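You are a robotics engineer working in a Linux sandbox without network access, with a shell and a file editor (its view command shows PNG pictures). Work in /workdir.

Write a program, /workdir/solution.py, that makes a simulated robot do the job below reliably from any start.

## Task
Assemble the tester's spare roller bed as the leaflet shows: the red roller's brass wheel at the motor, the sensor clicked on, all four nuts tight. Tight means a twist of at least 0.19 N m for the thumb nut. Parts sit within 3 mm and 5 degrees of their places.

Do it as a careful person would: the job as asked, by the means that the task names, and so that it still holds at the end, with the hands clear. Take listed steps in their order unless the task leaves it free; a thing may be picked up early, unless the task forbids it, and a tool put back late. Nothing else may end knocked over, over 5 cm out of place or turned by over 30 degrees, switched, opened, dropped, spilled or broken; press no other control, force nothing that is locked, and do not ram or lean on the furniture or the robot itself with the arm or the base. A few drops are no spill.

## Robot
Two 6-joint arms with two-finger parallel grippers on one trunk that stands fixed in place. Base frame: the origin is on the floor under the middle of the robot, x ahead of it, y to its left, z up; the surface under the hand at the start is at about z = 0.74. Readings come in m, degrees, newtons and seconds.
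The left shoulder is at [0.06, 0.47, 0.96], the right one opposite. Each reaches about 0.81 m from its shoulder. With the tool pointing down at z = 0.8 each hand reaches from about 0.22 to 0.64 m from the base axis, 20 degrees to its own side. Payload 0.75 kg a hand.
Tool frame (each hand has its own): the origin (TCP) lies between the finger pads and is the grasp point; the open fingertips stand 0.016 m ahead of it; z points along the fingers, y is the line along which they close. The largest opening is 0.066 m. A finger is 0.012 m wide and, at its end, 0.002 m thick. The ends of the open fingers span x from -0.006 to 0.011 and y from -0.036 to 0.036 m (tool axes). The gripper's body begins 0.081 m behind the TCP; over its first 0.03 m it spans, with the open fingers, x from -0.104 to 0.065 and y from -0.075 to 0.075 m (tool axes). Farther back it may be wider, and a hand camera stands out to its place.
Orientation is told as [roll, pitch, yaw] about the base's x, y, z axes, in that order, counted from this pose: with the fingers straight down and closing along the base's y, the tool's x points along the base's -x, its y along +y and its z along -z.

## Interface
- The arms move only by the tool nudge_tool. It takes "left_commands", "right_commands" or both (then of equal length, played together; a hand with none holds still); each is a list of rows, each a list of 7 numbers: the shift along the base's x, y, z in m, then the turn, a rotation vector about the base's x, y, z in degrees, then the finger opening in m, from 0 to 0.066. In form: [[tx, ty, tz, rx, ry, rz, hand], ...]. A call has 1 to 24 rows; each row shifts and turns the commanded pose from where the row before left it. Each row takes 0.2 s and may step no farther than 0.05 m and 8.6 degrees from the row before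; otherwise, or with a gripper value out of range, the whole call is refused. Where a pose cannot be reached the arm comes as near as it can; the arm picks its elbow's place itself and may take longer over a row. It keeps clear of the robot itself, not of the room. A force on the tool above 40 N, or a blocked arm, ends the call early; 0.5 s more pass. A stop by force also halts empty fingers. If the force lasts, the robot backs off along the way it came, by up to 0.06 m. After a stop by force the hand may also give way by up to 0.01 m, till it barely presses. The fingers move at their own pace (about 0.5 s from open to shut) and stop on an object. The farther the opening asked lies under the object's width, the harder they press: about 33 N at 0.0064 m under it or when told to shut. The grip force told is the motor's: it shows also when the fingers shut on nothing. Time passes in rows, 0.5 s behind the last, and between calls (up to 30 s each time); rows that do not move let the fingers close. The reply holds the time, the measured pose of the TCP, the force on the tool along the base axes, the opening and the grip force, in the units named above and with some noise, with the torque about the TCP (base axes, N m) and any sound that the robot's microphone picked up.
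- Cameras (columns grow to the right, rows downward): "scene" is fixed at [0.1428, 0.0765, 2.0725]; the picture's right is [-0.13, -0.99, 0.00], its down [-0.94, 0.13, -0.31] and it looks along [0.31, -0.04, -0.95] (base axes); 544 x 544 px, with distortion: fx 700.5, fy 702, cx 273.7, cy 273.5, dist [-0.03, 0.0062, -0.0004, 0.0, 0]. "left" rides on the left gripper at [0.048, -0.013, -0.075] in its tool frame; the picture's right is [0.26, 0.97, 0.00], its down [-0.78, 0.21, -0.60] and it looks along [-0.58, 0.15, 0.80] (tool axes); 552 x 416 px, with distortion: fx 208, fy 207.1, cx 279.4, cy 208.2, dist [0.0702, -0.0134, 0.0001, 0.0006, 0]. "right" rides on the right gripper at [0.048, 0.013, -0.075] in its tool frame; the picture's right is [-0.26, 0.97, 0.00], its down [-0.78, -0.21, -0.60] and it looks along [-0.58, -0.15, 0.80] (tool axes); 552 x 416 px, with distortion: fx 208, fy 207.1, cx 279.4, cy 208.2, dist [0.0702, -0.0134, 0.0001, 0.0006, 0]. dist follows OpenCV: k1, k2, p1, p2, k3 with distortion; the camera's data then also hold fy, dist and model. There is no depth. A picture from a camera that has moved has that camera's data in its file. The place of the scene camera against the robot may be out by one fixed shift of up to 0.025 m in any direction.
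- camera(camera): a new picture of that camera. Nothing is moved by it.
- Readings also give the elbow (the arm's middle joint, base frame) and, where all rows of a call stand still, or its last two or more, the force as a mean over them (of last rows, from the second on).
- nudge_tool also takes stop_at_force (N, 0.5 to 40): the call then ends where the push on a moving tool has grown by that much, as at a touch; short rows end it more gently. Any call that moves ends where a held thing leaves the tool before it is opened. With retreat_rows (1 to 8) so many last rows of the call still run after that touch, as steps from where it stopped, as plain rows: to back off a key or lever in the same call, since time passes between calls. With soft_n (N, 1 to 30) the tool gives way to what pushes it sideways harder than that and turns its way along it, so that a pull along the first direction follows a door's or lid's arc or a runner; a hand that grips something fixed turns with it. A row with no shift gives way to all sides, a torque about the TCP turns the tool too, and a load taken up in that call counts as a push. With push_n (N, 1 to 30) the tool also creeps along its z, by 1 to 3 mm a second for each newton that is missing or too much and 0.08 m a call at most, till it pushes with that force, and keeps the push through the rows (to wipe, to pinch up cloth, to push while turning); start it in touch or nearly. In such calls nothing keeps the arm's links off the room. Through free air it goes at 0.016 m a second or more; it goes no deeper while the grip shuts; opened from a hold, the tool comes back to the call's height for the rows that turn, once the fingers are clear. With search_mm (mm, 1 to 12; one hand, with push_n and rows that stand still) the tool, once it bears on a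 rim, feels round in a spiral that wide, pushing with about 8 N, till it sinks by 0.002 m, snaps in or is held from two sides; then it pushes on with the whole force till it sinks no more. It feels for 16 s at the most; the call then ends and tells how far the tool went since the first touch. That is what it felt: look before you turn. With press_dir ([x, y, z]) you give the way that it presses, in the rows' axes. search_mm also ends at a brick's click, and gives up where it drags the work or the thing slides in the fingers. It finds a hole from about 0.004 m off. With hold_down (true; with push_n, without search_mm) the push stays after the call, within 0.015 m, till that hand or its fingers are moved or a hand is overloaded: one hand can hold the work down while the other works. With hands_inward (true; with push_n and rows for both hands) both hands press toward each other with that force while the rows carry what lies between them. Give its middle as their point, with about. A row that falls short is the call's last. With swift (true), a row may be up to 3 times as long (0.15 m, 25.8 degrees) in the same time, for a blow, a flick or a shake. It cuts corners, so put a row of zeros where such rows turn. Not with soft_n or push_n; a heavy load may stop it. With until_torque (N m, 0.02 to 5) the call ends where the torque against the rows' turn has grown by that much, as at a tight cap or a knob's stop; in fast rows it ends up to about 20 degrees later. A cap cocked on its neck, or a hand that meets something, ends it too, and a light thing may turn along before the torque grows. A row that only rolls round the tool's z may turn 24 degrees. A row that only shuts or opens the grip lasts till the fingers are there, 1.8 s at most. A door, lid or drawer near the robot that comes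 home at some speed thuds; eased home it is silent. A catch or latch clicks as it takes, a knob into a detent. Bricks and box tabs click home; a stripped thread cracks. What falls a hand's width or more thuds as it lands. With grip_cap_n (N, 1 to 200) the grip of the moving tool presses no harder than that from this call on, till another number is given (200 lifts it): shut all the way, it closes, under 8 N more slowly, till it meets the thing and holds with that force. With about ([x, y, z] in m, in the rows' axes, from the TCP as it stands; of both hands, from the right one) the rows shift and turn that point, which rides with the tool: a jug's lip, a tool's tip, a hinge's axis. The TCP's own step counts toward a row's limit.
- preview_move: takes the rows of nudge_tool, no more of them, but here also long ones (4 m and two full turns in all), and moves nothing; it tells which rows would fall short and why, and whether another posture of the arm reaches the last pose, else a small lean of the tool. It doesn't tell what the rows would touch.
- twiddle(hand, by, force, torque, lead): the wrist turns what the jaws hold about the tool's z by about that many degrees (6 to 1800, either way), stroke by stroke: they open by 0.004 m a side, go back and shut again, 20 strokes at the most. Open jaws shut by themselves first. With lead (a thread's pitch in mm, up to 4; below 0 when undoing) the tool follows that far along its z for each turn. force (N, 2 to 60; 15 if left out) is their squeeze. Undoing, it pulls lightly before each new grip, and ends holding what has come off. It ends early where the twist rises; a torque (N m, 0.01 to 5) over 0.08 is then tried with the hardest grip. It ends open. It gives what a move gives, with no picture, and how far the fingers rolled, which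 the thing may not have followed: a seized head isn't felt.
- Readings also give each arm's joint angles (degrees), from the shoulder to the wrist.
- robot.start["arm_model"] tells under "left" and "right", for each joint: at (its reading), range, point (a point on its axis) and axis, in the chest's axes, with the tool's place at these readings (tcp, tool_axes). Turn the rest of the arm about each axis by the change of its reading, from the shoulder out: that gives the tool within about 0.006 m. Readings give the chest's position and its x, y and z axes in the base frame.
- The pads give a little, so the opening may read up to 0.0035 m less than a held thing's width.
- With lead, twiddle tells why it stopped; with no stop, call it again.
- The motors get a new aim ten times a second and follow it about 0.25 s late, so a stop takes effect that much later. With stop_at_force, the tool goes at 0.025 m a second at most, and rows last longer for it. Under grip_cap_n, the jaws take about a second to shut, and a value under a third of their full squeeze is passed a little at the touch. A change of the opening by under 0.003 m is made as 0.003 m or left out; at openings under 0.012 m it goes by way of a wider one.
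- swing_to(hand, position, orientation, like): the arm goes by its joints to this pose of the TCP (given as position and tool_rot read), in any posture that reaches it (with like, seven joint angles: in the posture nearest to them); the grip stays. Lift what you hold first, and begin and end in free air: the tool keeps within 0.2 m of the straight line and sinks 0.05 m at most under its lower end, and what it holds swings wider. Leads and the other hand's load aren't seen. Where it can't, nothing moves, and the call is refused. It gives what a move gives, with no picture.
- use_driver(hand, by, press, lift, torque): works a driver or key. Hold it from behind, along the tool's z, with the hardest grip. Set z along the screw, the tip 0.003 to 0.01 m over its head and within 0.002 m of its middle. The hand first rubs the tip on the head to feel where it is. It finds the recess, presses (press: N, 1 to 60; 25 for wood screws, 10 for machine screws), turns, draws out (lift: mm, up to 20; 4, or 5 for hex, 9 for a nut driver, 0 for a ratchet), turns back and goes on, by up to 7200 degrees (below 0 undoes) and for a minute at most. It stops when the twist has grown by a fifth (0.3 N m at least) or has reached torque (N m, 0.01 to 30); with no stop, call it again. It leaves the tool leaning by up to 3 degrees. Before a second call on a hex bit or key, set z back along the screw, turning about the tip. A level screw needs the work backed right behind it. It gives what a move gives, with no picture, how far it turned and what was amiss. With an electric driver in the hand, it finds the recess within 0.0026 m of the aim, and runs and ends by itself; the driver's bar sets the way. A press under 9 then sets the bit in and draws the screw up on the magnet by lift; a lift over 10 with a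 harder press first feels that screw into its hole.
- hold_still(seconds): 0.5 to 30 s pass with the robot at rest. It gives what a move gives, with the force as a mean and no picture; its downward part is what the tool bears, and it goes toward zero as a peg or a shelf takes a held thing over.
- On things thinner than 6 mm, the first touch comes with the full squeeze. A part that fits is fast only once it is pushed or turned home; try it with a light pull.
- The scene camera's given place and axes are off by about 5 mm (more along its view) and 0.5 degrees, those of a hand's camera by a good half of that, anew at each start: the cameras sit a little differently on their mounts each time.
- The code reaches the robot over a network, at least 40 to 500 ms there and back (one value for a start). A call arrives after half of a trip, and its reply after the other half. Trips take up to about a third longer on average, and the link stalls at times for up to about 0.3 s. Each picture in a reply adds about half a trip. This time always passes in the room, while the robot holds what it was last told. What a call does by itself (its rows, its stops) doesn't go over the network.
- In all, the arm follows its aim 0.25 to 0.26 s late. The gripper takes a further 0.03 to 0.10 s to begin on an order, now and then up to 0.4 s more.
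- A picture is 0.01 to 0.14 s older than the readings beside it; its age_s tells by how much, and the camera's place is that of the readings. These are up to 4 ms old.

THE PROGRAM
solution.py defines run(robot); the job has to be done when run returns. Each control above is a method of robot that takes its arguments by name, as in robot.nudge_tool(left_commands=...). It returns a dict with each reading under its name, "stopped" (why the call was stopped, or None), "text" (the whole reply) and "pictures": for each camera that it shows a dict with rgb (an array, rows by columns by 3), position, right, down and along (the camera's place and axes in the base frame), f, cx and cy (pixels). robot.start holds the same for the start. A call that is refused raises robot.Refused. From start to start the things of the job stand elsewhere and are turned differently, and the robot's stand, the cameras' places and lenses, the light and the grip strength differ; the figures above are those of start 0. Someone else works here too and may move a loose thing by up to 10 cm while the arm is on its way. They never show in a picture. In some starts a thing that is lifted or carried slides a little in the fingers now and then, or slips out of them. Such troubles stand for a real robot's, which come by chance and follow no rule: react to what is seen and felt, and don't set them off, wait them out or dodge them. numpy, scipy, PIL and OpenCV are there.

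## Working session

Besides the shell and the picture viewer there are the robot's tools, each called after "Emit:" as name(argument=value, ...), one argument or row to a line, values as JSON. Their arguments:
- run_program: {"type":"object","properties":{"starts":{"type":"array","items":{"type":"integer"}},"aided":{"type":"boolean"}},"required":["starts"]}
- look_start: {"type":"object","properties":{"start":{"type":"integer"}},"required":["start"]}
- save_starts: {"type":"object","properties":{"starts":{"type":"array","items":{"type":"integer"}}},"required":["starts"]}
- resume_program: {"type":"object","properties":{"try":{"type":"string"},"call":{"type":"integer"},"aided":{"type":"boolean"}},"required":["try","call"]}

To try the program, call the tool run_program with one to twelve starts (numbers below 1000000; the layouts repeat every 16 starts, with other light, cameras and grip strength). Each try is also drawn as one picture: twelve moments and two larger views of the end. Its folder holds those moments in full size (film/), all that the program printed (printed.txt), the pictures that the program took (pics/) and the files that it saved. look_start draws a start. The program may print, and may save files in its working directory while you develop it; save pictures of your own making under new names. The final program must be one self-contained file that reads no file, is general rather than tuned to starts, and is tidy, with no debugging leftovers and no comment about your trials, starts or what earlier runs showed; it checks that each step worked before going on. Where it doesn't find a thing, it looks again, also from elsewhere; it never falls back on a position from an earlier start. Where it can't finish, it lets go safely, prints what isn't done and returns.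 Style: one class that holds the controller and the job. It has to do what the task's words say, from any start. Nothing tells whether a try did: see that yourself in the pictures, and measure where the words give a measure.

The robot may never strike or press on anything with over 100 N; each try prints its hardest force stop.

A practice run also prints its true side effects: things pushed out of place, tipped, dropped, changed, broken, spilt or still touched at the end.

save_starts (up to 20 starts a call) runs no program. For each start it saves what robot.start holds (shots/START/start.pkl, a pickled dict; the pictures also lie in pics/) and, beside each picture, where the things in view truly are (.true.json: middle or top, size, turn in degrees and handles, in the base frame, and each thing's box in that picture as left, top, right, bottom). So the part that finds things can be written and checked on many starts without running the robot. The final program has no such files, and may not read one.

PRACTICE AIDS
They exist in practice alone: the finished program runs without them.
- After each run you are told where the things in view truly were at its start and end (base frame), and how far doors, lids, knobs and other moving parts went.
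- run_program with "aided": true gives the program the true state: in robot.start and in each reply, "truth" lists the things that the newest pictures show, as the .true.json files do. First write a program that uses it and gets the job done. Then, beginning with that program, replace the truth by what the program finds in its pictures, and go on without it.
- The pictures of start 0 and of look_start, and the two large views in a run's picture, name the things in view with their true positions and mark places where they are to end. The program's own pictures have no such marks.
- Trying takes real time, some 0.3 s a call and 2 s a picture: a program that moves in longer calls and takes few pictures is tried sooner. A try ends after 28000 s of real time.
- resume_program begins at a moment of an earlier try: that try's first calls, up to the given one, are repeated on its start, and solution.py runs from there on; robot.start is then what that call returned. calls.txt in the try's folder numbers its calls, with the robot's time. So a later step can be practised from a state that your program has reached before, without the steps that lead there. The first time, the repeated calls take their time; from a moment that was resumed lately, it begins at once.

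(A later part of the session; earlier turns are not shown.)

```bash
cd /workdir; cat src/m_seek* src/n_pull*
```

```text
    # Finding things

    def overviews(self):
        """Views of the table: the scene camera's, then more and more from the raised hands."""
        self.park()
        yield self.look()
        for arm in self.arms[::-1]:
            self.park(but=arm)
            arm.opening = WIDE_OPEN
            for bearing, distance in product((0.35, 0.9), (0.6, 0.45, 0.3)):
                point = arm.shoulder + yawed(-arm.side * bearing) @ (distance, 0, 0.03)
                self.travel(arm, self.leaning(arm, point))
                yield self.look(arm)

    def find_frame(self):
        for view in self.overviews():
            if self.doubt[BED, BED].max() < 0.1 and self.sight_frame(view) is not None:
                return
            best = max(spot(view, flatten(view), FRAME, 2), key=lambda frame: frame.merit)
            state, doubt = self.state.copy(), self.doubt.copy()
            self.state[BED] = *best.T[:2, 3], heading(best.T[:3, 0])
            self.loosen_frame(30, 3)
            if best.merit > 0.7 and self.sight_frame(view) is not None:
                return
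            self.state, self.doubt = state, doubt
        raise Setback("the frame wasn't found")

    def spot_parts(self, view, kinds):
        """Adds the loose parts of these kinds that show in the view."""
        cover(view, Record(solids=self.bed_shape().solids[1:]), inv(view.T) @ self.bed())
        flat = flatten(view)
        if not view.arm:
            self.trays = tray_points(flat)
        for kind in kinds:
            wanted = sum(k is kind for k, _ in LEAFLET[len(self.fitted):])
            found = spot(view, flat, kind, wanted + 3) if wanted else []
            for part in found:
                part.merit -= 0.2 * sum(k is kind and np.linalg.norm((T - part.footing)[:2, 3]) < 0.015
                                         for k, T in self.misses)
            found.sort(key=lambda part: -part.merit)
            self.parts += [part for part in found[:wanted] if part.merit > self.least_merit]

    def survey(self):
        self.park()
        self.parts = []
        self.spot_parts(self.look(), (SENSOR, DRIVE_ROLLER, IDLE_ROLLER, BAR, NUT))

    def find(self, kind):
        """The likeliest loose part of a kind; if none is known, looks for one all over the table."""
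        views = self.overviews()
        while not any(part.kind is kind for part in self.parts):
            view = next(views, None)
            if view is None:
                self.least_merit -= 0.08
                raise Setback(f"no {kind.name} was found")
            self.spot_parts(view, [kind])
        return next(part for part in self.parts if part.kind is kind)

    # Pulling the frame within reach

    def study_frame(self, arm):
        """Looks at the frame from three sides, which shows how the arm's readings are off."""
        self.park(but=arm)
        seen = 0
        for height, swing in ((0.16, 0), (0.12, 0.8), (0.1, -0.8)):
            middle = self.bed()[:3, 3]
            outward = heading(middle - arm.shoulder)
            point = middle + yawed(outward + swing / 2) @ (-0.07, 0, height)
            self.travel(arm, self.leaning(arm, point, outward + swing))
            seen += self.sight_frame(self.look(arm)) is not None
        if seen < 2:
            raise Setback("the frame isn't where it was seen")

    def obstacles(self, but=None):
        parts = [carry(part.T, part.kind.shape.points) for part in self.parts if part is not but]
        return np.vstack([*parts, self.trays, UP])

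    def unhandiness(self, spots):
        """How far (mm) the places on the frame are out of easy reach, for rows of x, y, yaw."""
        def placed(points):
            flat = np.array(points)[:, :2] @ (1, 1j)
            return (spots[:, :2] @ (1, 1j))[:, None] + np.exp(1j * spots[:, 2:]) * flat

        def beyond(arm, points, reach):
            return (abs(placed(points) - arm.shoulder[:2] @ (1, 1j)) - reach).clip(0) / MM

        left, right = (beyond(arm, STUDS, 0.575) for arm in self.arms)
        near = sum(weight * (x - placed(STUDS).real).clip(0) / MM
                   for x, weight in ((0.245, 1), (0.265, 0.3)))
        bars = beyond(self.right, STUDS * (0, 1, 1), 0.575)
        rollers = beyond(self.left, [(x * MM, 0) for x in NOTCHES], 0.585)
        middle = beyond(self.right, [(0, 0)], 0.575)
        return (np.c_[near, np.minimum(left, right), middle].sum(1)
                + 0.15 * bars.sum(1) + 0.08 * rollers.sum(1) + 0.02 * right.sum(1))

    def best_spot(self):
        """Where to pull the frame along a clear straight way, and what that gains."""
        here = self.state[BED]
        square = here[2] - wrap(here[2], np.pi / 2)
        spots = np.array(list(product(np.arange(0.3, 0.42, 0.005), np.arange(-0.08, 0.07, 0.005), [square])))
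        points = self.obstacles()[:, :2] @ (1, 1j)
        points = points[abs(points - (here[:2] @ (1, 1j) + 0.35) / 2) < 0.32]
        cost = self.unhandiness(spots)
        for t in np.arange(0.125, 1.1, 0.125):
            way = here + t * (spots - here)
            local = (points - (way[:, :2] @ (1, 1j))[:, None]) * np.exp(-1j * way[:, 2:]) - 0.0185j
            outside = np.maximum(abs(local.real) - 0.114, abs(local.imag) - 0.0956)
            cost += 0.3 * (10 - outside.min(1, initial=1) / MM).clip(0)
        return spots[cost.argmin()], self.unhandiness(here[None])[0] - cost.min()

    def take_frame(self):
        """Each hand grips one of the two nearest rail ends."""
        bed = self.bed()
        teeth = sorted(STUDS * (0.945, 1, 0.32), key=lambda tooth: carry(bed, tooth)[0])[:2]
        teeth = np.array(sorted(teeth, key=lambda tooth: -carry(bed, tooth)[1]))
        width = 0.016 if teeth[0, 1] == teeth[1, 1] else 0.0345
        if teeth[:, 1].min() > 0:
            teeth[:, 0] = teeth[:, 0].clip(-0.05)  # clear of the motor
        across = np.degrees(heading(teeth[0] - teeth[1]))
        for arm, tooth in zip(self.arms, teeth):
            options = [pose(tooth) @ grip_at(-2, across + 90 * (arm.side - 1), lean, roll)
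                       for roll in (0, -6, 6, -12, 12) for lean in range(22, 46, 2)]
            grip = next((G for G in options if self.reaches(arm, bed @ G, (0, 0.04))), None)
            if grip is None:
                raise Setback("the frame is out of reach")
            arm.opening = width + 0.011
            self.travel(arm, pose(UP * 0.045) @ bed @ grip)
            goal = self.see_frame(arm) @ grip
            self.settle(arm, pose(UP * 0.025) @ goal)
            self.move(arm, goal, step=0.015)
            self.settle(arm, goal, within=2.5 * MM)
        for arm in self.arms:
            self.grip(arm, 0)
        if any(abs(arm.width - width) > 4 * MM for arm in self.arms):
            raise Setback("the frame isn't in the fingers")

    def feel_frame(self, held):
        """Takes the held frame's place from where the fingertips are; returns how far it has come."""
        ends = [carry(self.tool(arm), FINGERTIPS) for arm in self.arms]
        teeth = [carry(grip, FINGERTIPS) for grip in held]
        yaw = heading(ends[0] - ends[1]) - heading(teeth[0] - teeth[1])
        x, y, _ = np.mean(ends, 0) - yawed(yaw) @ np.mean(teeth, 0)
        change = wrap((x, y, yaw) - self.state[BED])
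        self.state[BED] += change
        return np.linalg.norm(change[:2])

    def pull_frame(self, spot):
        """Pulls in short stages; the aims lead by as much as the soft joints fall behind."""
        start = self.state[BED].copy()
        self.take_frame()
        self.loosen_frame(8, 3)
        held = [inv(self.bed()) @ self.tool(arm) for arm in self.arms]
        widths = [arm.width for arm in self.arms]
        way = (spot - start) * (1, 1, 0)
        leads, steer = np.zeros((2, 6)), np.zeros(3)
        for arm, lead in zip(self.arms, leads):
            sideways = np.cross(unit(self.tool(arm)[:3, 3] - arm.shoulder), unit(way))[2]
            lead[0] = -arm.side * WAIST_LEAD * sideways
        stages = int(np.linalg.norm(way) / 0.025) + 1
        for stage in range(1, stages + 5):
            wanted, aims = start + min(stage / stages, 1) * (spot - start), {}
            for arm, lead, grip in zip(self.arms, leads, held):
                aim = self.joints_for(arm, frame_at(*wanted + steer) @ grip) + lead + arm.sag
                aims[arm.name] = np.linspace(arm.aim, aim, 5)[1:]
            if self.send(aims):
                break
            progress, behind = self.feel_frame(held), wanted - self.state[BED]
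            if stage >= stages and min(5 * progress, np.linalg.norm(behind * (1, 0.6, 0.06))) < 4 * MM:
                break
            for arm, lead, grip in zip(self.arms, leads, held):
                lag = self.joints_for(arm, frame_at(*wanted) @ grip) - arm.q
                lead[:] = (lead + 0.6 * lag).clip(-1.2 * WAIST_LEAD, 1.2 * WAIST_LEAD)
            steer[2] = np.clip(steer[2] + behind[2], -0.12, 0.12)
        self.send({arm.name: [arm.q + arm.sag] for arm in self.arms})
        for arm, width in zip(self.arms, widths):
            self.grip(arm, width + 0.011)
        self.park()

    def see_frame(self, arm):
        bed = self.sight_frame(self.look(arm))
        if bed is None:
            raise Setback("the frame isn't where it was seen")
        return bed

    def bring_frame_near(self):
        for _ in range(3):
            spot, gain = self.best_spot()
            if gain < 10:
                return
            self.park()
            self.pull_frame(spot)
            self.find_frame()
```

```bash
cd /workdir; cat src/o_handle*
```

```text
    # Picking up and putting down

    def sight_part(self, view, part, guesses, mm, most_tilt=90):
        """Updates a part's pose with the best fit near any of the guesses."""
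        near = [other for other in self.parts
                if other is not part and np.linalg.norm((other.T - part.T)[:3, 3]) < 0.12]
        fits = []
        for T in guesses:
            doubt = spread(mm, tilt_of(part.kind, T).clip(0, most_tilt))
            others = [(other.kind.shape, inv(T) @ other.T) for other in near]
            fits.append(search(view, part.kind.shape, inv(view.T) @ T, doubt, others))
        fit = max(fits, key=evidence)
        if fit.score < 0.4 or fit.support < 15:
            self.misses.append((part.kind, part.footing))
            raise Setback(f"the {part.kind.name} isn't where it was seen")
        part.T = view.T @ fit.T

    def sight_held(self, view):
        arm, part = view.arm, view.arm.held
        pads = inv(part.as_gripped) @ pose((0, 0, 0.01))
        doubt = spread((part.kind.lengthwise, 0.3, 2), (0.5, 4, 1), about=pads)
        fit = search(view, part.kind.shape, inv(arm.mount) @ part.as_gripped, doubt)
        if fit.score < 0.33:
            raise Setback(f"the {part.kind.name} doesn't sit in the hand as it should")
        part.in_hand = arm.mount @ fit.T

    def check_wheel(self, view):
        """Makes sure that the held red roller has its wheel at the expected end."""
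        held = inv(view.arm.mount) @ view.arm.held.in_hand
        expected, reverse = (evidence(refine(view, DRIVE_ROLLER.shape, T, T, spread(0.5, 0.2)))
                             for T in (held, held @ turned(180)))
        if reverse > expected + 3:
            raise Setback("the red roller is the other way round")
        return expected, reverse

    def crowding(self, goal, opening, obstacles):
        """How much nearer than 6 mm the open fingers or the gripper's body come to something."""
        x, y, z = carry(inv(goal), obstacles).T / MM
        fingers = np.max([abs(x - 2) - 10, abs(y) - opening / MM / 2 - 9 + 0.43 * z, z - 17], 0)
        body = np.max([abs(x + 12) - 92, abs(y) - 75, z + 75], 0)
        table = (carry(goal, GRIPPER_BODY)[:, 2].min() - TABLE) / MM - 20
        return max(0, 6 - min(fingers.min(), body.min(), table))

    def best_seat(self, arm, seats, grip, rise):
        """Among equal seats on the frame, the handiest for this grip, and its cost."""
        costs = [self.awkwardness(arm, self.bed() @ seat @ grip, (0, rise)) for seat in seats]
        return seats[np.argmin(costs)], min(costs)

    def choose_grip(self, part, grips, seats=None):
        """The handiest arm and grip to take a part with, and to seat it with; None if there is none."""
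        obstacles, options = self.obstacles(but=part), []
        whim = np.random.default_rng(self.attempt)  # so that a new attempt goes about it differently
        for arm, grip in product(self.arms, grips):
            goal = part.T @ grip
            if goal[2, 2] < -0.64:
                cost = self.awkwardness(arm, goal, (0, 0.03)) + 15 * goal[2, 1] ** 2
                options.append((cost + 0.4 * self.attempt * whim.random(), arm, grip))
        best, lowest = None, 40
        for cost, arm, grip in sorted(options, key=lambda option: option[0]):
            if cost < lowest:
                opening = width_in(part.kind.shape, grip) + part.kind.gape
                cost += self.crowding(part.T @ grip, opening, obstacles)
            if cost < lowest:
                cost += self.best_seat(arm, seats, grip, 0.03)[1] if seats else laying_cost(part.kind, grip)
            if cost < lowest:
                best, lowest = (arm, grip), cost
        return best

    def hover(self, part, seats):
        """Brings a hand to where it sees all of a part; returns it, a grip, and whether that can seat it."""
        direct = self.choose_grip(part, part.kind.grips, seats)
        choice = direct or self.choose_grip(part, part.kind.rough_grips)
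        if not choice:
            self.misses.append((part.kind, part.footing))
            raise Setback(f"the {part.kind.name} is out of reach")
        arm, grip = choice
        self.park(but=arm)
        arm.opening = WIDE_OPEN
        length = np.ptp(carry(inv(grip), part.kind.shape.points)[:, 0])
        goal = part.T @ grip @ pose(-0.4 * length * arm.mount[:3, 2])
        self.travel(arm, self.raised(arm, goal, part.T[2, 3] + 0.075))
        return arm, grip, direct is not None

    def pick(self, arm, part, grip):
        kind = part.kind
        self.sight_part(self.look(arm), part, [part.T], 3)
        arm.opening = width_in(kind.shape, grip) + kind.gape
        self.move(arm, self.raised(arm, part.T @ grip @ pose((0, 0, -0.03)), 0))
        self.sight_part(self.look(arm), part, [part.T], (kind.lengthwise, 2, 2), 2)
        goal = part.T @ grip
        self.move(arm, goal, step=0.015, free=False)
        self.settle(arm, goal, within=1.2 * MM, tries=2)
        if gap(goal, self.tool(arm))[2] > 4.5 * MM:
            raise Setback(f"the fingers don't get down to the {kind.name}")
        self.grip(arm, 0)
        gauge = np.ptp(kind.shape.solids[0], axis=0)[abs(grip[:3, 1]).argmax()]
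        if not -3.5 * MM < arm.width - gauge < 1.8 * MM:
            raise Setback(f"the {kind.name} wasn't gripped")
        part.in_hand = part.as_gripped = inv(self.tool(arm)) @ part.T
        part.in_hand[1, 3] = inv(grip)[1, 3]
        arm.held = part
        self.move(arm, self.raised(arm, self.tool(arm), goal[2, 3] + 0.04), step=0.015)

    def slide(self, arm, point, way):
        """Draws a part along the table with the shut fingertips on this point of its top."""
        tool = self.leaning(arm, point + way + FINGERTIPS, rises=(0, 0.03))
        touch = pose(point, tool[:3, :3]) @ pose((-0.008, 0, 0) - FINGERTIPS)
        arm.opening = 0
        self.travel(arm, pose(UP * 0.025) @ touch)
        self.settle(arm, pose(UP * 0.008) @ touch)
        self.move(arm, pose(UP * -0.002) @ touch, step=0.004, free=False)
        path = self.route(arm, pose(way) @ self.tool(arm), arm.q, 0.004)
        self.send({arm.name: self.aims_along(arm, path) + 6 * self.give(arm)})
        self.move(arm, self.raised(arm, pose(UP * 0.03) @ self.tool(arm), 0), step=0.01)

    def make_room(self, view, bar):
        """Slides a bar away from a tray's rim that leaves no room for a finger; whether it had to."""
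        corners = carry(bar.T, BAR.shape.solids[0])
        axes = pose(corners.mean(0), yawed(heading(bar.T[:3, 0])))
        x, y, z = carry(inv(axes), np.r_[self.trays, tray_points(flatten(view))]).T
        beside = (abs(x) < 0.015) & (abs(y) < 0.026) & (z > 0)
        if beside.any():
            top = np.r_[axes[:2, 3], np.sort(corners[:, 2])[4:].mean()]
            self.slide(view.arm, top, -0.025 * np.sign(y[beside].mean()) * axes[:3, 1])
        return beside.any()

    def free_place(self, arm):
        """The tool's pose that lays the held part on a clear and handy piece of the table."""
        part, options = arm.held, []
        corners = carry(part.in_hand, np.vstack(part.kind.shape.solids))
        tips = np.array(list(product((-0.006, 0.009), (-arm.width / 2 - 0.007, arm.width / 2 + 0.007), [0.016])))
        obstacles = np.r_[self.obstacles(but=part), carry(self.bed(), FRAME.shape.points[::4])][:, :2]
        spots = np.array(list(product(np.arange(0.28, 0.5, 0.02), arm.side * np.arange(0.1, 0.44, 0.02))))
        for (rest, cost), yaw in product(part.kind.rests, range(0, 360, 30)):
            goal = turned(yaw) @ rest @ inv(part.in_hand)
            if goal[2, 2] > -0.5:
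                continue
            held, body = carry(goal, np.r_[corners, tips]), carry(goal, GRIPPER_BODY)
            floor = min(held[:, 2].min(), body[:, 2].min() - 0.012)
            drop = held[:len(corners), 2].min() - floor
            footprint = np.r_[held, body[body[:, 2] < floor + 0.08]][:, :2]
            sides = ConvexHull(footprint).equations
            beyond = (obstacles @ sides[:, :2].T + sides[:, 2]) - (spots @ sides[:, :2].T)[:, None]
            room = np.min([beyond.max(2).min(1), spots[:, 0] + held[:, 0].min() - 0.17,
                           0.52 - abs(spots[:, 1]) - abs(held[:, 1]).max()], 0)
            wrists = spots + carry(goal, (0, 0, -WRIST_BEHIND_TOOL))[:2]
            costs = (300 * (0.035 - room).clip(0) + 100 * (0.27 - wrists[:, 0]).clip(0)
                     + 10 * abs(np.linalg.norm(wrists - arm.shoulder[:2], axis=1) - 0.4))
            goal = pose((*spots[costs.argmin()], TABLE - floor)) @ goal
            options.append((cost + costs.min() + 300 * drop + self.awkwardness(arm, goal, (0, 0.05)), goal))
        cost, goal = min(options, key=lambda option: option[0], default=(np.inf, None))
        if cost == np.inf:
            raise Setback(f"there is no place to lay the {part.kind.name} down")
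        return goal

    def set_down(self, arm):
        goal = self.free_place(arm)
        self.travel(arm, pose(UP * 0.025) @ goal)
        self.settle(arm, pose(UP * 0.015) @ goal, within=3 * MM)
        self.move(arm, goal, step=0.005, free=False)
        self.let_go(arm)

    def let_go(self, arm):
        self.press(arm, 0)
        arm.held = None
        self.grip(arm, arm.width + 0.008)
        self.move(arm, self.raised(arm, self.tool(arm) @ pose((0, 0, -0.03)), 0), step=0.01)

    # Fitting the parts

    def aim_at(self, arm, seat):
        """Looks at the held part and the frame; returns the tool's pose that seats the part."""
        view = self.look(arm)
        self.sight_held(view)
        bed = self.sight_frame(view)
        if bed is None:
            raise Setback("the frame isn't where it was seen")
        return bed @ seat @ inv(arm.held.in_hand)

    def approaches(self, arm, seat, mouth, aside=(1.2, 1.2)):
        """Again and again lines the held part up over the mouth of its seat, later a little aside."""
        self.settle(arm, pose(UP * (mouth + 0.007)) @ self.aim_at(arm, seat), within=3 * MM)
        for way in ((0, 0), (0, 0), (1, 0), (-1, 0), (0, 1), (0, -1), (0, 0), (2, 0), (-2, 0), (0, 0)):
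            goal = self.aim_at(arm, pose((*np.multiply(way, aside) * MM, 0)) @ seat)
            above = pose(UP * (mouth + 0.004)) @ goal
            self.settle(arm, above, within=0.8 * MM)
            yield goal
            self.move(arm, pose(UP * 0.002) @ above, step=0.004, free=False)
        raise Setback(f"the {arm.held.kind.name} won't go on")

    def lower(self, arm, goal, height):
        """Lowers the held part to this height over its seat; whether it got there."""
        self.move(arm, pose(UP * (height - 0.003)) @ goal, step=0.004, free=False)
        return gap(goal, self.tool(arm))[2] < height + 0.004

    def looks_seated(self, arm, seat, within):
        return gap(self.aim_at(arm, seat), self.tool(arm))[2] < within

    def holds_fast(self, arm):
        """Tries the held part with a light pull."""
        here = self.tool(arm)
        self.move(arm, pose(UP * 0.006) @ here, step=0.003, free=False)
        return gap(here, self.tool(arm))[2] < 0.0025

    def click_sensor(self, arm, seat):
        for goal in self.approaches(arm, seat, 0.008):
            if self.lower(arm, goal, 0.001):
                for force in (25, 32):
                    self.press(arm, 8, 16, 22, force, force, force)
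                    if "snap" in self.reply["text"]:
                        return
                if self.holds_fast(arm):
                    return

    def lay_roller(self, arm, seat):
        for goal in self.approaches(arm, seat, 0.014):
            if self.lower(arm, goal, 0) and self.looks_seated(arm, seat, 0.004):
                return

    def lay_bar(self, arm, seat):
        for goal in self.approaches(arm, seat, 0.02, aside=(2.4, 1.2)):
            lowered = self.lower(arm, goal, 0.011) and self.lower(arm, goal, 0.002)
            if lowered and self.looks_seated(arm, seat, 0.0065):
                return

    def start_nut(self, arm, seat):
        for goal in self.approaches(arm, seat, 0):
            if not self.lower(arm, goal, -0.001):
                continue
            stud = pose(carry(goal, arm.held.in_hand[:3, 3]))
            self.move(arm, *(stud @ pose(UP * -0.003) @ turned(-angle) @ inv(stud) @ goal
                             for angle in (8, 16, 24)), free=False)
            if self.holds_fast(arm):
                return

    def fetch(self, kind, seats):
        """Picks a part up so that it can be seated, laying it down anew as often as that takes."""
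        for _ in range(6):
            part = self.find(kind)
            view = self.look(self.hover(part, seats)[0])
            guesses = [part.footing @ stance for stance in kind.stances + kind.tumbles]
            self.sight_part(view, part, guesses, (6, 6, 5))
            if not (kind is BAR and self.make_room(view, part)):
                arm, grip, direct = self.hover(part, seats)
                self.pick(arm, part, grip)
                if direct:
                    return arm, part
                self.set_down(arm)
            self.survey()
        raise Setback(f"the {kind.name} can't be gripped so that it fits")

    def fit_part(self, kind, seat):
        seats = [seat @ T for T in kind.alike]
        arm, part = self.fetch(kind, seats)
        view = self.look(arm)
        self.sight_held(view)
        if kind is DRIVE_ROLLER:
            self.check_wheel(view)
        part.seat, cost = self.best_seat(arm, seats, inv(part.in_hand), 0)
        if cost == np.inf:
            raise Setback(f"the {kind.name} can't be seated from this grip")
        self.travel(arm, self.raised(arm, self.bed() @ part.seat @ inv(part.in_hand), PLATE_TOP + 0.085))
        methods = {SENSOR.name: self.click_sensor, BAR.name: self.lay_bar, NUT.name: self.start_nut}
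        methods.get(kind.name, self.lay_roller)(arm, part.seat)
        part.turned, part.missed, self.least_merit = 0, 0, FAIR_MERIT
        self.parts = [other for other in self.parts if other is not part]
        self.fitted.append(part)
        self.let_go(arm)
```

```bash
cd /workdir; cat src/p_nuts*; cat dev/hook.py; cat dev/t54.py; cat dev/lib.py
```

```text
    # Screwing the nuts down

    def twist_on(self, arm):
        return self.reply[arm.name + "_ft_torque"][2]

    def take_nut(self, arm, nut, tool):
        """Centres the upright tool on a nut that is on its stud, and grips it."""
        sunk = min(0.5 + THREAD_PITCH * nut.turned / 360, STUD_TOP - RAIL_TOP - BAR_HEIGHT)
        nut.seat[2, 3] = (STUD_TOP + NUT_HEIGHT - sunk) * MM
        view = self.look(arm)
        guess = inv(view.T) @ self.bed() @ nut.seat
        fit = search(view, NUT.shape, guess, spread((3, 3, 1), (0.5, 0.5, 0.01)))
        nut.missed = nut.missed + 1 if fit.score < 0.42 else 0
        if nut.missed > 1:
            self.fitted.pop()
        if nut.missed:
            raise Setback("the nut doesn't show on its stud")
        goal = pose((view.T @ fit.T)[:3, 3]) @ grip_at(-11, np.degrees(heading(-tool[:3, 0])))
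        if gap(goal, self.tool(arm))[2] > 0.01:
            self.settle(arm, pose(UP * 0.02) @ goal)
        self.settle(arm, goal, within=1.2 * MM)
        self.grip(arm, 0)
        if not 0.02 < arm.width < 0.028:
            raise Setback("the nut wasn't gripped")
        self.press(arm, 0)

    def run_nut(self, arm, nut):
        """One long stroke, slower near the seat; whether the nut came up against something."""
        pieces = 1 if nut.turned + STROKE < SLOW_FROM else 2
        for _ in range(pieces):
            before = arm.q[5]
            step = 23 if nut.turned + STROKE / pieces < SLOW_FROM else 8
            free = self.roll(arm, STROKE / pieces, step, until_torque=0.15)
            nut.turned += abs(np.degrees(arm.q[5] - before))
            if not free or self.twist_on(arm) > 0.2:
                return True
        return False

    def wring_nut(self, arm):
        """Turns on in small steps until the nut is tight or the pads slip; returns the highest twist."""
        highest = 0
        for _ in range(8):
            self.roll(arm, 4, step=2)
            highest = max(highest, self.twist_on(arm))
            if highest > FULL_TWIST:
                break
        return highest

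    def screw_down(self, nut):
        top = (self.bed() @ nut.seat)[:3, 3]
        arm = min(self.arms, key=lambda arm: np.linalg.norm(top - arm.shoulder))
        above = pose(top + UP * 0.03) @ grip_at(-11, np.degrees(heading(top - arm.shoulder)) + STROKE / 2)
        if self.stretch(arm, above) > WRIST_REACH + 0.01:
            raise Setback("the nut is out of reach")
        self.park(but=arm)
        arm.opening = NUT_GAPE
        self.travel(arm, above)
        self.settle(arm, above, within=3 * MM)
        snug, twists = False, []
        for _ in range(20):
            self.take_nut(arm, nut, above)
            if snug:
                twists.append(self.wring_nut(arm))
                snug = twists[-1] > 0.17
            else:
                snug = self.run_nut(arm, nut)
            self.grip(arm, NUT_GAPE)
            if max(twists, default=0) > FULL_TWIST or sum(t > SURE_TWIST for t in twists) > 2:
                self.move(arm, pose(UP * 0.03) @ self.tool(arm), step=0.01)
                return
            self.roll(arm, arm.side * np.degrees(arm.aim[5]) - STROKE / 2)
        raise Setback("the nut doesn't get tight")

    # The job

    def recover(self):
        """Puts away what a hand holds, withdraws, and looks at everything anew."""
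        for arm in self.arms:
            self.rest(arm)
            if arm.held and arm.width > 0.005:
                self.move(arm, self.raised(arm, self.tool(arm), TRAVEL_HEIGHT), step=0.01)
                self.set_down(arm)
            arm.held = None
            if arm.opening == 0:
                self.grip(arm, min(arm.width + 0.008, WIDE_OPEN))
        self.park()

    def persist(self, step, *arguments):
        """Does a step; after a setback it starts afresh, a few times over."""
        for self.attempt in range(9):
            try:
                if self.attempt:
                    self.recover()
                    self.loosen_frame(3, 1)
                    self.find_frame()
                    self.survey()
                return step(*arguments)
            except (Setback, self.robot.Refused) as setback:
                reason = setback
        raise Setback(reason)

    def calibrate(self):
        for arm in self.arms:
            self.rest(arm)
            self.find_fingers(arm)
        self.find_frame()
        for arm in self.arms:
            self.study_frame(arm)
        self.find_frame()
        self.survey()

    def add_part(self, index):
        kind, seat = LEAFLET[index]
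        if len(self.fitted) == index:
            self.fit_part(kind, seat)
        if kind is NUT:
            self.screw_down(self.fitted[index])

    def assemble(self):
        done = 0
        try:
            self.persist(self.calibrate)
            self.persist(self.bring_frame_near)
            for done in range(len(LEAFLET)):
                self.persist(self.add_part, done)
            print("The roller bed is assembled.")
        except Setback as setback:
            print(f"Stopped: {setback}. Not done:", ", ".join(kind.name for kind, _ in LEAFLET[done:]))
        try:
            self.recover()
        except (Setback, self.robot.Refused) as setback:
            print(f"The hands aren't parked: {setback}.")


def run(robot):
    RollerBedJob(robot).assemble()
exec(open('/workdir/dev/lib.py').read())
import traceback
LOG=[]; WATCH=True
def say(*a):
    print(*a,file=open('log.txt','a'))
class Counted:
    def __init__(s,robot,n=0): s._r=robot; s.n=n; s.start=robot.start; s.Refused=robot.Refused; s.truth=[]; s.last=None
    def __getattr__(s,k):
        f=getattr(s._r,k)
        def g(**kw):
            t=time.time()
            try: r=f(**kw)
            except s.Refused as e: say(s.n,'REFUSED',k,str(e)[:200]); raise
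            s.n+=1; s.last=r; print(s.n,k,'%.2f'%t,'%.2f'%(time.time()-t),r.get('time'),file=open('times.txt','a'))
            if r.get('truth'): s.truth=r['truth']
            if 'JOB' in globals() and hasattr(JOB,'state'): pickle.dump((s.n,k,kw,{a:b for a,b in r.items() if a not in('pictures','text')},[(a.aim,a.sag) for a in JOB.arms],JOB.state,[f.name for f in traceback.extract_stack() if f.filename=='all.py']),open('calls.pkl','ab'))
            if r.get('stopped') and 'torque grew' not in r['stopped']: say(s.n,'STOPPED',r['stopped'][:110],[f.name for f in traceback.extract_stack() if f.filename=='all.py'][-4:])
            for l in r.get('text','').splitlines():
                if k!='camera' and not l.startswith(('time','left_','right_','chest','left joints','right joints','stopped','stops so far')): say(s.n,'TEXT',l[:200])
            return r
        return g
_search=search
_joined=joined
def joined(placed):
    r=_joined(placed); r.placed=placed; return r
def N(): return JOB.robot.n if 'JOB' in globals() else 0
def search(view,shape,guess,doubt,others=(),**k):
    t=time.time(); fit=_search(view,shape,guess,doubt,others,**k)
    i=len(LOG); LOG.append(1)
    say(N(),'   fit%d'%i,getattr(shape,'name','frame' if hasattr(shape,'placed') else 'fingers'),'score %.2f sup %.0f'%(fit.score,fit.support),mmdeg(untwist(inv(guess)@fit.T)))
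    os.makedirs('fits',exist_ok=True)
    d={k:v for k,v in vars(view).items() if k not in('image','arm','rgb','free')}
    d['rgb']=cv2.imencode('.jpg',view.rgb,[1,95])[1]; d['free']=cv2.imencode('.png',view.free.astype(np.uint8))[1]
    nm=lambda s:getattr(s,'name',None) or s
    if hasattr(shape,'placed'): shape=Record(placed=[(a.name,T.copy()) for a,T in shape.placed])
    pickle.dump((d,nm(shape),guess,doubt,[(nm(s),T) for s,T in others],fit),open('fits/%03d.pkl'%i,'wb'))
    return fit
def truth_pose(o):
    T=pose(o['centre'],yawed(np.radians(o['yaw']))); n=o['name']
    if 'frame' in n: T=T@pose((0,-0.0185,0)); T[2,3]=PLATE_TOP
    up={'speed sensor':0.0117,'thumb nut':0.0075,'clamp bar':0.0058}.get(n,0)
    return T@pose((0,-0.008*(n=='drive roller'),up))
class Pk(pickle.Pickler):
    def persistent_id(s,o):
        for n,k in KINDS.items():
            if o is k: return n
class Un(pickle.Unpickler):
    def persistent_load(s,n): return KINDS[n]
def checkpoint(job,name):
    r=job.robot; d=dict(vars(job)); d.pop('robot'); Pk(open('ck_%s.pkl'%name,'wb')).dump((d,r.n,r.truth))
def restore(robot,path):
    global JOB
    d,n,tr=Un(open(path,'rb')).load(); JOB=job=RollerBedJob.__new__(RollerBedJob); vars(job).update(d); job.robot=Counted(robot,n); job.robot.truth=tr; return job
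def tell_truth(j,names=None):
    j.look(); tr=j.robot.truth; F=[truth_pose(o) for o in tr if 'frame' in o['name']]
    for o in tr:
        if F and o['name'] in KINDS and o['name']!='roller bed frame':
            p=carry(inv(F[0]),o['centre'])*1e3
            if abs(p[0])<130 and abs(p[1])<100 and (names is None or names in o['name']): say('   TRUE',o['name'],p,'yaw %.0f'%wrap(o['yaw']-np.degrees(heading(F[0][:3,0])),360),'tilt',o['tilt'])
def watch(name,before=None,after=None):
    f=getattr(RollerBedJob,name)
    def g(s,*a,**k):
        if before:
            m=before(s,*a,**k)
            if m is not None: say(N(),name,*m)
        try: r=f(s,*a,**k)
        except Setback as e:
            if not getattr(e,'told',0): e.told=1; say(N(),'SETBACK in',name,':',e)
            raise
        if after: say(N(),' ',name,'->',*after(s,r,*a,**k))
        return r
    setattr(RollerBedJob,name,g)
def _ck(s,tag): checkpoint(s,str(N())); return tag,'t%.0f'%s.reply['time']
def lean_of(T): return 'lean %.0f roll %.0f yaw %.0f'%(np.degrees(np.arccos(np.clip(-T[2,2],-1,1))),np.degrees(np.arcsin(T[2,1])),np.degrees(heading(-T[:3,0])))
watch('fit_part',lambda s,k,seat:_ck(s,'==== %s %s'%(k.name,seat[:2,3]*1e3)))
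watch('screw_down',lambda s,n:_ck(s,'===='),lambda s,r,n:('turned %.0f'%n.turned,))
watch('bring_frame_near',lambda s:_ck(s,'===='),lambda s,r:(s.state[BED],'unhandy %.1f'%s.unhandiness(s.state[BED][None])[0]))
watch('calibrate',lambda s:('====',)); watch('recover',lambda s:_ck(s,''))
watch('best_spot',None,lambda s,r:(s.state[BED],r[0],'%.1f'%r[1])); watch('find_frame',None,lambda s,r:(s.state[BED],))
watch('spot_parts',None,lambda s,r,v,k:[v.arm.name if v.arm else 'scene']+['%s(%.0f %.0f %.2f)'%(p.kind.name[:1]+p.kind.name[-3:],*p.T[:2,3]*1e3,p.merit) for p in s.parts])
watch('pick',lambda s,a,p,g:(a.name,p.T[:3,3]*1e3,'tilt %.0f'%np.degrees(np.arccos(min(1,p.T[2,2]))),lean_of(p.T@g)),lambda s,r,a,p,g:(a.width,mmdeg(untwist(g@p.in_hand))))
watch('free_place',None,lambda s,r,a:(r[:3,3],lean_of(r)))
watch('lower',None,lambda s,r,a,g,h:(r,mmdeg(gap(pose(UP*h)@g,s.tool(a))),lean_of(g),s.reply[a.name+'_force']))
watch('looks_seated',None,lambda s,r,*a:(r,)); watch('holds_fast',None,lambda s,r,*a:(r,))
watch('run_nut',None,lambda s,r,a,n:(a.name,r,'%.0f'%n.turned,a.width,s.twist_on(a))); watch('wring_nut',None,lambda s,r,a:(r,a.width))
for _n in('move','press','take_nut','take_frame','sight_part','sight_held','aim_at','hover','find'): watch(_n)
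def run(robot):
    global JOB
    t=time.time(); JOB=j=RollerBedJob(Counted(robot)); j.assemble(); tell_truth(j); say('END t%.0f real %.0f cpu %.0f'%(j.reply['time'],time.time()-t,time.process_time()))
watch('check_wheel',None,lambda s,r,*a:(np.array(r),))
def load_calls(run):
    f=open('/workdir/runs/%s/calls.pkl'%run,'rb'); out=[]
    while True:
        try: out.append(Record(**dict(zip('n k kw r arms state stack'.split(),pickle.load(f)))))
        except EOFError: return out
watch('make_room',None,lambda s,r,v,b:(r,b.T[:3,3]*1e3)); watch('slide',None,lambda s,r,a,p,w:(p*1e3,w*1e3,lean_of(s.tool(a))))
watch('feel_frame',None,lambda s,r,h:((s.state[BED]*(1e3,1e3,57.3)).round(1),*[np.round(s.reply[a.name+'_force']) for a in s.arms]))
watch('fetch')
exec(open('/workdir/dev/hook.py').read())
# replay the first (hover) sight of each logged loose part with all stances
for run in sorted(glob.glob('/workdir/runs/037_start*')):
    run=os.path.basename(run); new=False; out=[]
    for n,i,name,l in fit_lines(run):
        if n is None:
            if 'fit_part ====' in l or 'free_place' in l: new=True
            continue
        if not new or name not in sys.argv[1:]: continue
        new=False
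        kind=[k for k in KINDS.values() if k.name==name][0]
        v,shape,guess,doubt,others,fit=load_fit('/workdir/runs/'+run,i)
        if np.abs(np.sqrt(doubt[0,0])-0.006)>1e-4: continue
        foot=v.T@guess@inv(kind.stances[0])
        fits=[search(v,shape,inv(v.T)@foot@s,spread((6,6,5),tilt_of(kind,s)),[(o,inv(foot@s)@v.T@guess@T) for o,T in others]) for s in kind.stances+kind.tumbles]
        e=np.array([evidence(f) for f in fits]); k=e.argmax()
        out.append('%d:%d(%.0f>%.0f %.2f)'%(i,k,e[k],np.sort(e)[-2],fits[k].score))
    print(run,*out,flush=True)
import glob,pickle,json,time,sys,os
from PIL import Image
SOURCE=''.join(open(_f).read() for _f in sorted(glob.glob('/workdir/src/[a-z]_*.py')))
import linecache; linecache.cache['all.py']=(len(SOURCE),None,SOURCE.splitlines(True),'all.py')
exec(compile(SOURCE,'all.py','exec'))
np.set_printoptions(precision=2,suppress=True,linewidth=200)
def mmdeg(x): return np.r_[np.asarray(x[:3])*1e3,np.degrees(x[3:])]
def overlay(view,items,scale=2,mask=True,gamma=0.75):
    im=(np.clip(view.rgb/230,0,1)**gamma*255).astype(np.uint8)
    im=cv2.resize(im,None,fx=scale,fy=scale,interpolation=cv2.INTER_CUBIC)
    if mask:
        m=cv2.resize(view.free.astype(np.uint8),None,fx=scale,fy=scale,interpolation=cv2.INTER_NEAREST)
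        im[cv2.morphologyEx(m,cv2.MORPH_GRADIENT,np.ones((2,2),np.uint8))>0]=(255,255,0)
    for it in items:
        shape,T,col=it[:3]; others=it[3] if len(it)>3 else ()
        for p in in_picture(view,T,*visible_edges(shape,T,others))[1]:
            cv2.circle(im,tuple(np.rint(((p+.5)*scale-.5)*16).astype(int)),int(8*scale),col,-1,cv2.LINE_AA,4)
    return im
def sheet(ims,cols,out='/workdir/pics/a.png'):
    ims=list(ims); h=max(i.shape[0] for i in ims); w=max(i.shape[1] for i in ims)
    ims=[np.pad(i,((0,h-i.shape[0]),(0,w-i.shape[1]),(0,0))) for i in ims]
    while len(ims)%cols: ims.append(np.zeros_like(ims[0]))
    Image.fromarray(np.vstack([np.hstack(ims[i:i+cols]) for i in range(0,len(ims),cols)])).save(out)
def load_picture(path):
    d=json.load(open(path[:-4]+'.json')); d['rgb']=np.array(Image.open(path).convert('RGB')); return d
KINDS={'speed sensor':SENSOR,'drive roller':DRIVE_ROLLER,'idle roller':IDLE_ROLLER,'clamp bar':BAR,'thumb nut':NUT,'roller bed frame':FRAME}
for _k in KINDS.values(): _k.shape.name=_k.name
def load_fit(run,i):
    d,shape,guess,doubt,others,fit=pickle.load(open('%s/fits/%03d.pkl'%(run,int(i)),'rb')); v=Record(**d); v.arm=None
    v.rgb=cv2.imdecode(v.rgb,1); v.free=cv2.imdecode(v.free,0)>0; v.image=cv2.GaussianBlur(np.sqrt(v.rgb.astype(np.float32)/255+0.02),(0,0),0.6)
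    sh=lambda n:[k.shape for k in KINDS.values() if k.name==n][0] if isinstance(n,str) else n
    if hasattr(shape,'placed'): shape=joined([(sh(n),T) for n,T in shape.placed])
    return v,sh(shape),guess,doubt,[(sh(s),T) for s,T in others],fit
import re
def start_truth(n):
    d=json.load(open(glob.glob('/workdir/shots/%d/pics/*scene*.true.json'%(n%16))[0])); return d if isinstance(d,list) else d['things']
def fit_lines(run):
    for l in open('/workdir/runs/%s/log.txt'%run):
        m=re.match(r'(\d+) +fit(\d+) (.*) score',l)
        yield (int(m[1]),int(m[2]),m[3],l) if m else (None,None,None,l)
```

```bash
mkdir -p /tmp/w; cd /tmp/w; sed -i "s|out.append('%d:%d(%.0f>%.0f %.2f)'%(i,k,e\[k\],np.sort(e)\[-2\],fits\[k\].score))|nu=len(kind.stances); a=e[:nu].argmax(); b=nu+e[nu:].argmax(); out.append('%d:[%d %.0f %.2f / %d %.0f %.2f]'%(i,a,e[a],fits[a].score,b,e[b],fits[b].score))|" /workdir/dev/t54.py; time python3 /workdir/dev/t54.py "clamp bar"
```

```text
037_start16 62:[0 67 0.64 / 2 65 0.75] 73:[0 72 0.67 / 2 24 0.45] 77:[0 47 0.55 / 2 60 0.72]
037_start18 62:[0 89 0.75 / 2 108 0.84] 73:[0 96 0.79 / 2 112 0.87]
037_start19 64:[0 93 0.76 / 2 76 0.82] 77:[0 91 0.75 / 3 31 0.47] 81:[0 65 0.64 / 2 71 0.80]
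037_start21 81:[0 88 0.75 / 2 116 0.89] 92:[0 92 0.75 / 2 115 0.86]
037_start22 67:[0 89 0.74 / 2 111 0.86] 88:[0 95 0.77 / 2 111 0.85]
037_start24 68:[0 88 0.73 / 2 109 0.83] 79:[0 98 0.78 / 2 112 0.85]
037_start25 66:[0 84 0.73 / 2 80 0.86] 77:[0 46 0.55 / 3 105 0.83] 81:[0 62 0.63 / 2 96 0.79]
037_start26 76:[0 65 0.64 / 3 74 0.69] 87:[0 70 0.67 / 3 69 0.65] 95:[0 17 0.41 / 3 68 0.67]
037_start28 62:[0 66 0.64 / 3 23 0.44] 67:[0 82 0.72 / 2 112 0.86] 78:[0 87 0.73 / 3 55 0.58] 83:[0 62 0.62 / 3 45 0.54] 88:[0 41 0.52 / 3 26 0.45] 92:[0 54 0.59 / 3 66 0.76]
037_start29 62:[0 42 0.52 / 2 64 0.63] 73:[1 62 0.68 / 3 41 0.53] 77:[1 79 0.72 / 2 44 0.54] 81:[0 79 0.70 / 2 103 0.82]
037_start30 70:[0 71 0.66 / 2 73 0.78] 81:[0 56 0.60 / 2 58 0.71]
037_start31 89:[0 73 0.68 / 2 74 0.82] 100:[1 28 0.46 / 3 -1 0.32] 104:[1 45 0.54 / 3 38 0.51] 108:[1 38 0.52 / 2 36 0.50] 112:[0 49 0.56 / 2 83 0.73]
real	0m39.557s
user	0m34.293s
sys	0m5.351s
```

```bash
cd /workdir; grep -n "clamp bar\|SETBACK\|pick" runs/037_start26/log.txt | sed -n '/clamp bar/,$p' | cut -c1-170 | head -60; grep "clamp bar\|SETBACK\|pick" runs/037_start25/log.txt | sed -n '/clamp bar/,$p' | cut -c1-170 | head -40
```

```text
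124:259 fit_part ==== clamp bar [ 0. 61.] t492
125:262    fit76 clamp bar score 0.65 sup 135 [-1.93 -1.    3.39  0.38 -0.05  0.95]
126:262    fit77 clamp bar score 0.38 sup 66 [-1.88 -1.38 -2.09  0.32 -1.57  1.96]
127:263 pick right [ 579.04 -445.91  762.99] tilt 0 lean 0 roll -0 yaw -88
128:264    fit78 clamp bar score 0.66 sup 138 [ 0.01  0.1   0.04  0.37 -0.07 -0.01]
129:266    fit79 clamp bar score 0.71 sup 111 [0.02 0.03 0.32 0.21 0.36 0.06]
130:269   pick -> 0.0151 [-0.41  0.   -1.23  0.41  0.04 -0.16]
131:270    fit80 clamp bar score 0.74 sup 87 [-0.02  0.27 -1.6   0.26  0.47  0.08]
132:272    fit81 clamp bar score 0.74 sup 89 [-0.1   0.13 -0.51  0.2  -0.22 -0.05]
134:274    fit83 clamp bar score 0.69 sup 82 [-0.09  0.13 -0.32 -0.09 -0.37 -0.07]
138:281    fit85 clamp bar score 0.76 sup 90 [ 0.03  0.06  0.04  0.23 -0.31  0.  ]
141:284 fit_part ==== clamp bar [  0. -61.] t536
142:286    fit87 clamp bar score 0.68 sup 141 [-4.86  0.54 -0.89 -0.11 -2.72 -0.22]
143:286    fit88 clamp bar score 0.48 sup 99 [-4.16  1.57  2.58 -0.14  0.13 -1.1 ]
144:287 pick right [ 672.97 -344.79  758.71] tilt 3 lean 18 roll 18 yaw -72
145:288    fit89 clamp bar score 0.44 sup 91 [-0.61 -0.69 -1.4   0.09  0.56 -0.46]
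146:290    fit90 clamp bar score 0.39 sup 62 [-0.14 -0.6  -1.4   0.11  1.08 -0.17]
147:290 SETBACK in sight_part : the clamp bar isn't where it was seen
152:295 fit_part ==== clamp bar [  0. -61.] t553
166:321 SETBACK in find : no clamp bar was found
171:326 fit_part ==== clamp bar [  0. -61.] t616
185:352 SETBACK in find : no clamp bar was found
190:357 fit_part ==== clamp bar [  0. -61.] t681
204:383 SETBACK in find : no clamp bar was found
209:388 fit_part ==== clamp bar [  0. -61.] t744
221:413    fit95 clamp bar score 0.43 sup 88 [15.64  6.2  -4.18  0.1  -0.76  3.45]
222:413    fit96 clamp bar score 0.36 sup 76 [ 7.96 -2.36  5.29  0.11 -3.96 -2.42]
223:414 pick right [ 674.43 -344.16  755.42] tilt 1 lean 18 roll 18 yaw -74
224:415    fit97 clamp bar score 0.49 sup 102 [-0.73  0.51 -0.61 -0.37 -0.06  0.47]
225:417    fit98 clamp bar score 0.36 sup 57 [-0.12 -0.76 -0.    0.08  0.31 -0.45]
226:417 SETBACK in sight_part : the clamp bar isn't where it was seen
231:422 fit_part ==== clamp bar [  0. -61.] t817
245:448 SETBACK in find : no clamp bar was found
250:453 fit_part ==== clamp bar [  0. -61.] t881
264:479 SETBACK in find : no clamp bar was found
269:484 fit_part ==== clamp bar [  0. -61.] t946
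283:510 SETBACK in find : no clamp bar was found
288:515 fit_part ==== clamp bar [  0. -61.] t1009
302:541 SETBACK in find : no clamp bar was found
308:   TRUE clamp bar [ 0.48 61.79 33.  ] yaw 0 tilt 0
184 fit_part ==== clamp bar [ 0. 61.] t308
187    fit66 clamp bar score 0.74 sup 153 [ 1.38 -1.57  2.12 -0.13 -0.78 -1.04]
187    fit67 clamp bar score 0.37 sup 75 [ 1.8  -7.02 -0.84 -0.08  1.38  4.36]
188 pick right [ 589.54 -384.59  761.72] tilt 1 lean 1 roll -0 yaw 90
189    fit68 clamp bar score 0.72 sup 149 [ 0.3  -0.23 -0.26 -0.31 -0.17 -0.03]
191    fit69 clamp bar score 0.81 sup 122 [ 0.11  0.26 -0.19 -0.26 -0.   -0.01]
197   pick -> 0.0153 [ 0.1   0.    1.33 -0.13 -0.01  0.04]
198    fit70 clamp bar score 0.73 sup 75 [-0.05 -0.24  0.53  0.07  0.2   0.1 ]
200    fit71 clamp bar score 0.83 sup 89 [ 0.1  -0.28  0.67  0.28  0.37 -0.08]
202    fit73 clamp bar score 0.82 sup 88 [ 0.1  -0.28  0.74  0.29  0.39 -0.08]
207    fit75 clamp bar score 0.73 sup 78 [ 0.05 -0.27  0.62  0.1   0.26 -0.04]
210 fit_part ==== clamp bar [  0. -61.] t352
212    fit77 clamp bar score 0.55 sup 116 [ 1.43  1.23  0.79  0.12 -0.26  0.64]
212    fit78 clamp bar score 0.54 sup 116 [ 1.71 -8.04  4.08 -0.13  0.24  1.62]
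213 pick right [ 662.79 -366.55  760.39] tilt 0 lean 12 roll -12 yaw 90
214    fit79 clamp bar score 0.51 sup 108 [ 0.44 -0.37  0.97  0.19  0.37 -0.18]
216    fit80 clamp bar score 0.48 sup 72 [-0.12  0.15  1.24  0.18  0.76 -0.2 ]
219   pick -> 0.0153 [-0.03 -0.05 -0.21  0.21 -0.07 -0.22]
230    fit81 clamp bar score 0.63 sup 130 [-0.68 -2.3  -9.28 -0.11 -0.58 -1.12]
230    fit82 clamp bar score 0.52 sup 111 [ 0.33 -9.92  0.    0.07  1.5   2.24]
231 pick right [ 402.32 -360.62  750.32] tilt 1 lean 1 roll -0 yaw 90
232    fit83 clamp bar score 0.64 sup 133 [-0.29 -0.17 -0.71 -0.25 -0.57  0.1 ]
234    fit84 clamp bar score 0.83 sup 126 [ 0.14  0.34 -1.13 -0.5  -0.32 -0.04]
237   pick -> 0.0153 [-1.69  0.   -0.85  0.18  0.02  0.16]
238    fit85 clamp bar score 0.69 sup 65 [-0.05 -0.34  1.74  0.1   0.25  0.23]
240    fit86 clamp bar score 0.82 sup 80 [ 0.17 -0.27  2.66  0.32  0.91  0.04]
242    fit88 clamp bar score 0.81 sup 79 [ 0.17 -0.29  2.6   0.26  0.88  0.04]
247    fit90 clamp bar score 0.79 sup 78 [ 0.12 -0.28  2.58  0.14  0.79 -0.01]
253 pick right [ 500.18 -334.47  759.51] tilt 0 lean 0 roll -0 yaw 15
260   pick -> 0.0234 [ 0.94  0.25  0.49  0.02 -0.33  0.18]
375 SETBACK in sight_part : the thumb nut isn't where it was seen
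383 pick right [ 558.9  -432.46  759.1 ] tilt 0 lean 8 roll -0 yaw 0
389   pick -> 0.0231 [-1.67  0.    0.69 -0.07  0.21 -0.08]
501 pick right [ 443.37 -359.06  755.66] tilt 0 lean 0 roll 0 yaw 10
510   pick -> 0.0234 [ 0.51  0.3  -0.6   0.04 -0.05 -0.04]
629 pick right [ 522.7  -282.79  759.03] tilt 0 lean 0 roll 0 yaw 15
637   pick -> 0.0234 [ 1.26  0.34  1.03  0.05 -0.22 -0.13]
   TRUE clamp bar [ 0.53 60.54 33.  ] yaw 0 tilt 0
   TRUE clamp bar [ -0.21 -61.56  33.  ] yaw -1 tilt 0
```

```bash
cd /tmp/w; time python3 /workdir/dev/t54.py "thumb nut" sensor
```

```text
037_start16 13:[0 37 0.64 / 2 33 0.65] 88:[0 20 0.56 / 7 4 0.38] 109:[0 23 0.59 / 9 11 0.42] 126:[0 14 0.50 / 1 -7 0.26] 143:[0 8 0.43 / 3 -6 0.26]
037_start18 13:[0 69 0.81 / 7 54 0.81] 84:[0 29 0.67 / 6 6 0.39] 101:[0 28 0.66 / 8 10 0.44] 118:[0 28 0.67 / 9 7 0.39] 135:[0 33 0.71 / 9 11 0.43]
037_start19 13:[0 80 0.89 / 7 61 0.88] 92:[0 42 0.83 / 9 18 0.49] 108:[0 32 0.76 / 9 17 0.50] 124:[0 30 0.69 / 9 7 0.39] 141:[0 34 0.73 / 9 9 0.41]
037_start21 20:[0 70 0.82 / 7 54 0.82] 103:[0 40 0.80 / 9 17 0.48] 121:[0 23 0.60 / 7 -1 0.31] 140:[0 28 0.66 / 9 3 0.36] 144:[0 27 0.64 / 9 4 0.36] 162:[0 33 0.72 / 9 9 0.41]
037_start22 13:[0 60 0.75 / 7 44 0.73] 99:[0 20 0.56 / 7 -1 0.31] 118:[0 36 0.75 / 9 21 0.51] 135:[0 37 0.77 / 1 6 0.38] 153:[0 25 0.63 / 4 -2 0.31]
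037_start24 19:[0 63 0.77 / 7 51 0.79] 96:[0 34 0.73 / 3 -0 0.33] 112:[0 20 0.57 / 7 -1 0.32] 130:[0 25 0.62 / 1 -3 0.30] 149:[0 37 0.77 / 9 19 0.50]
037_start25 13:[0 70 0.82 / 3 56 0.83] 92:[0 23 0.61 / 7 5 0.38] 110:[0 -15 0.15 / 1 -15 0.19] 112:[0 30 0.68 / 9 7 0.39] 129:[0 36 0.76 / 9 15 0.47] 147:[0 35 0.74 / 9 12 0.44]
037_start26 25:[0 63 0.77 / 7 54 0.82]
037_start28 13:[0 47 0.72 / 1 36 0.63] 105:[0 31 0.70 / 9 10 0.42] 122:[0 21 0.58 / 1 5 0.37] 141:[0 21 0.58 / 9 25 0.56]
037_start29 13:[0 75 0.85 / 7 56 0.84] 92:[0 26 0.64 / 9 3 0.36] 109:[0 26 0.63 / 8 -2 0.31] 126:[0 21 0.58 / 2 -3 0.30] 142:[0 34 0.74 / 9 14 0.45]
037_start30 19:[0 55 0.71 / 7 46 0.74] 92:[0 25 0.62 / 9 9 0.41] 99:[0 28 0.66 / 9 10 0.42] 116:[0 17 0.54 / 7 4 0.37] 132:[0 17 0.54 / 3 -2 0.31] 149:[0 35 0.74 / 9 18 0.49]
037_start31 13:[0 45 0.79 / 1 33 0.67] 40:[0 63 0.77 / 7 49 0.78] 129:[0 27 0.66 / 9 8 0.40] 148:[0 18 0.55 / 3 2 0.35] 165:[0 5 0.39 / 5 38 0.73] 167:[0 2 0.35 / 7 31 0.65] 169:[0 -14 0.17 / 1 -8 0.25] 171:[0 -0 0.33 / 5 35 0.70]
real	1m34.907s
user	1m23.672s
sys	0m11.340s
```

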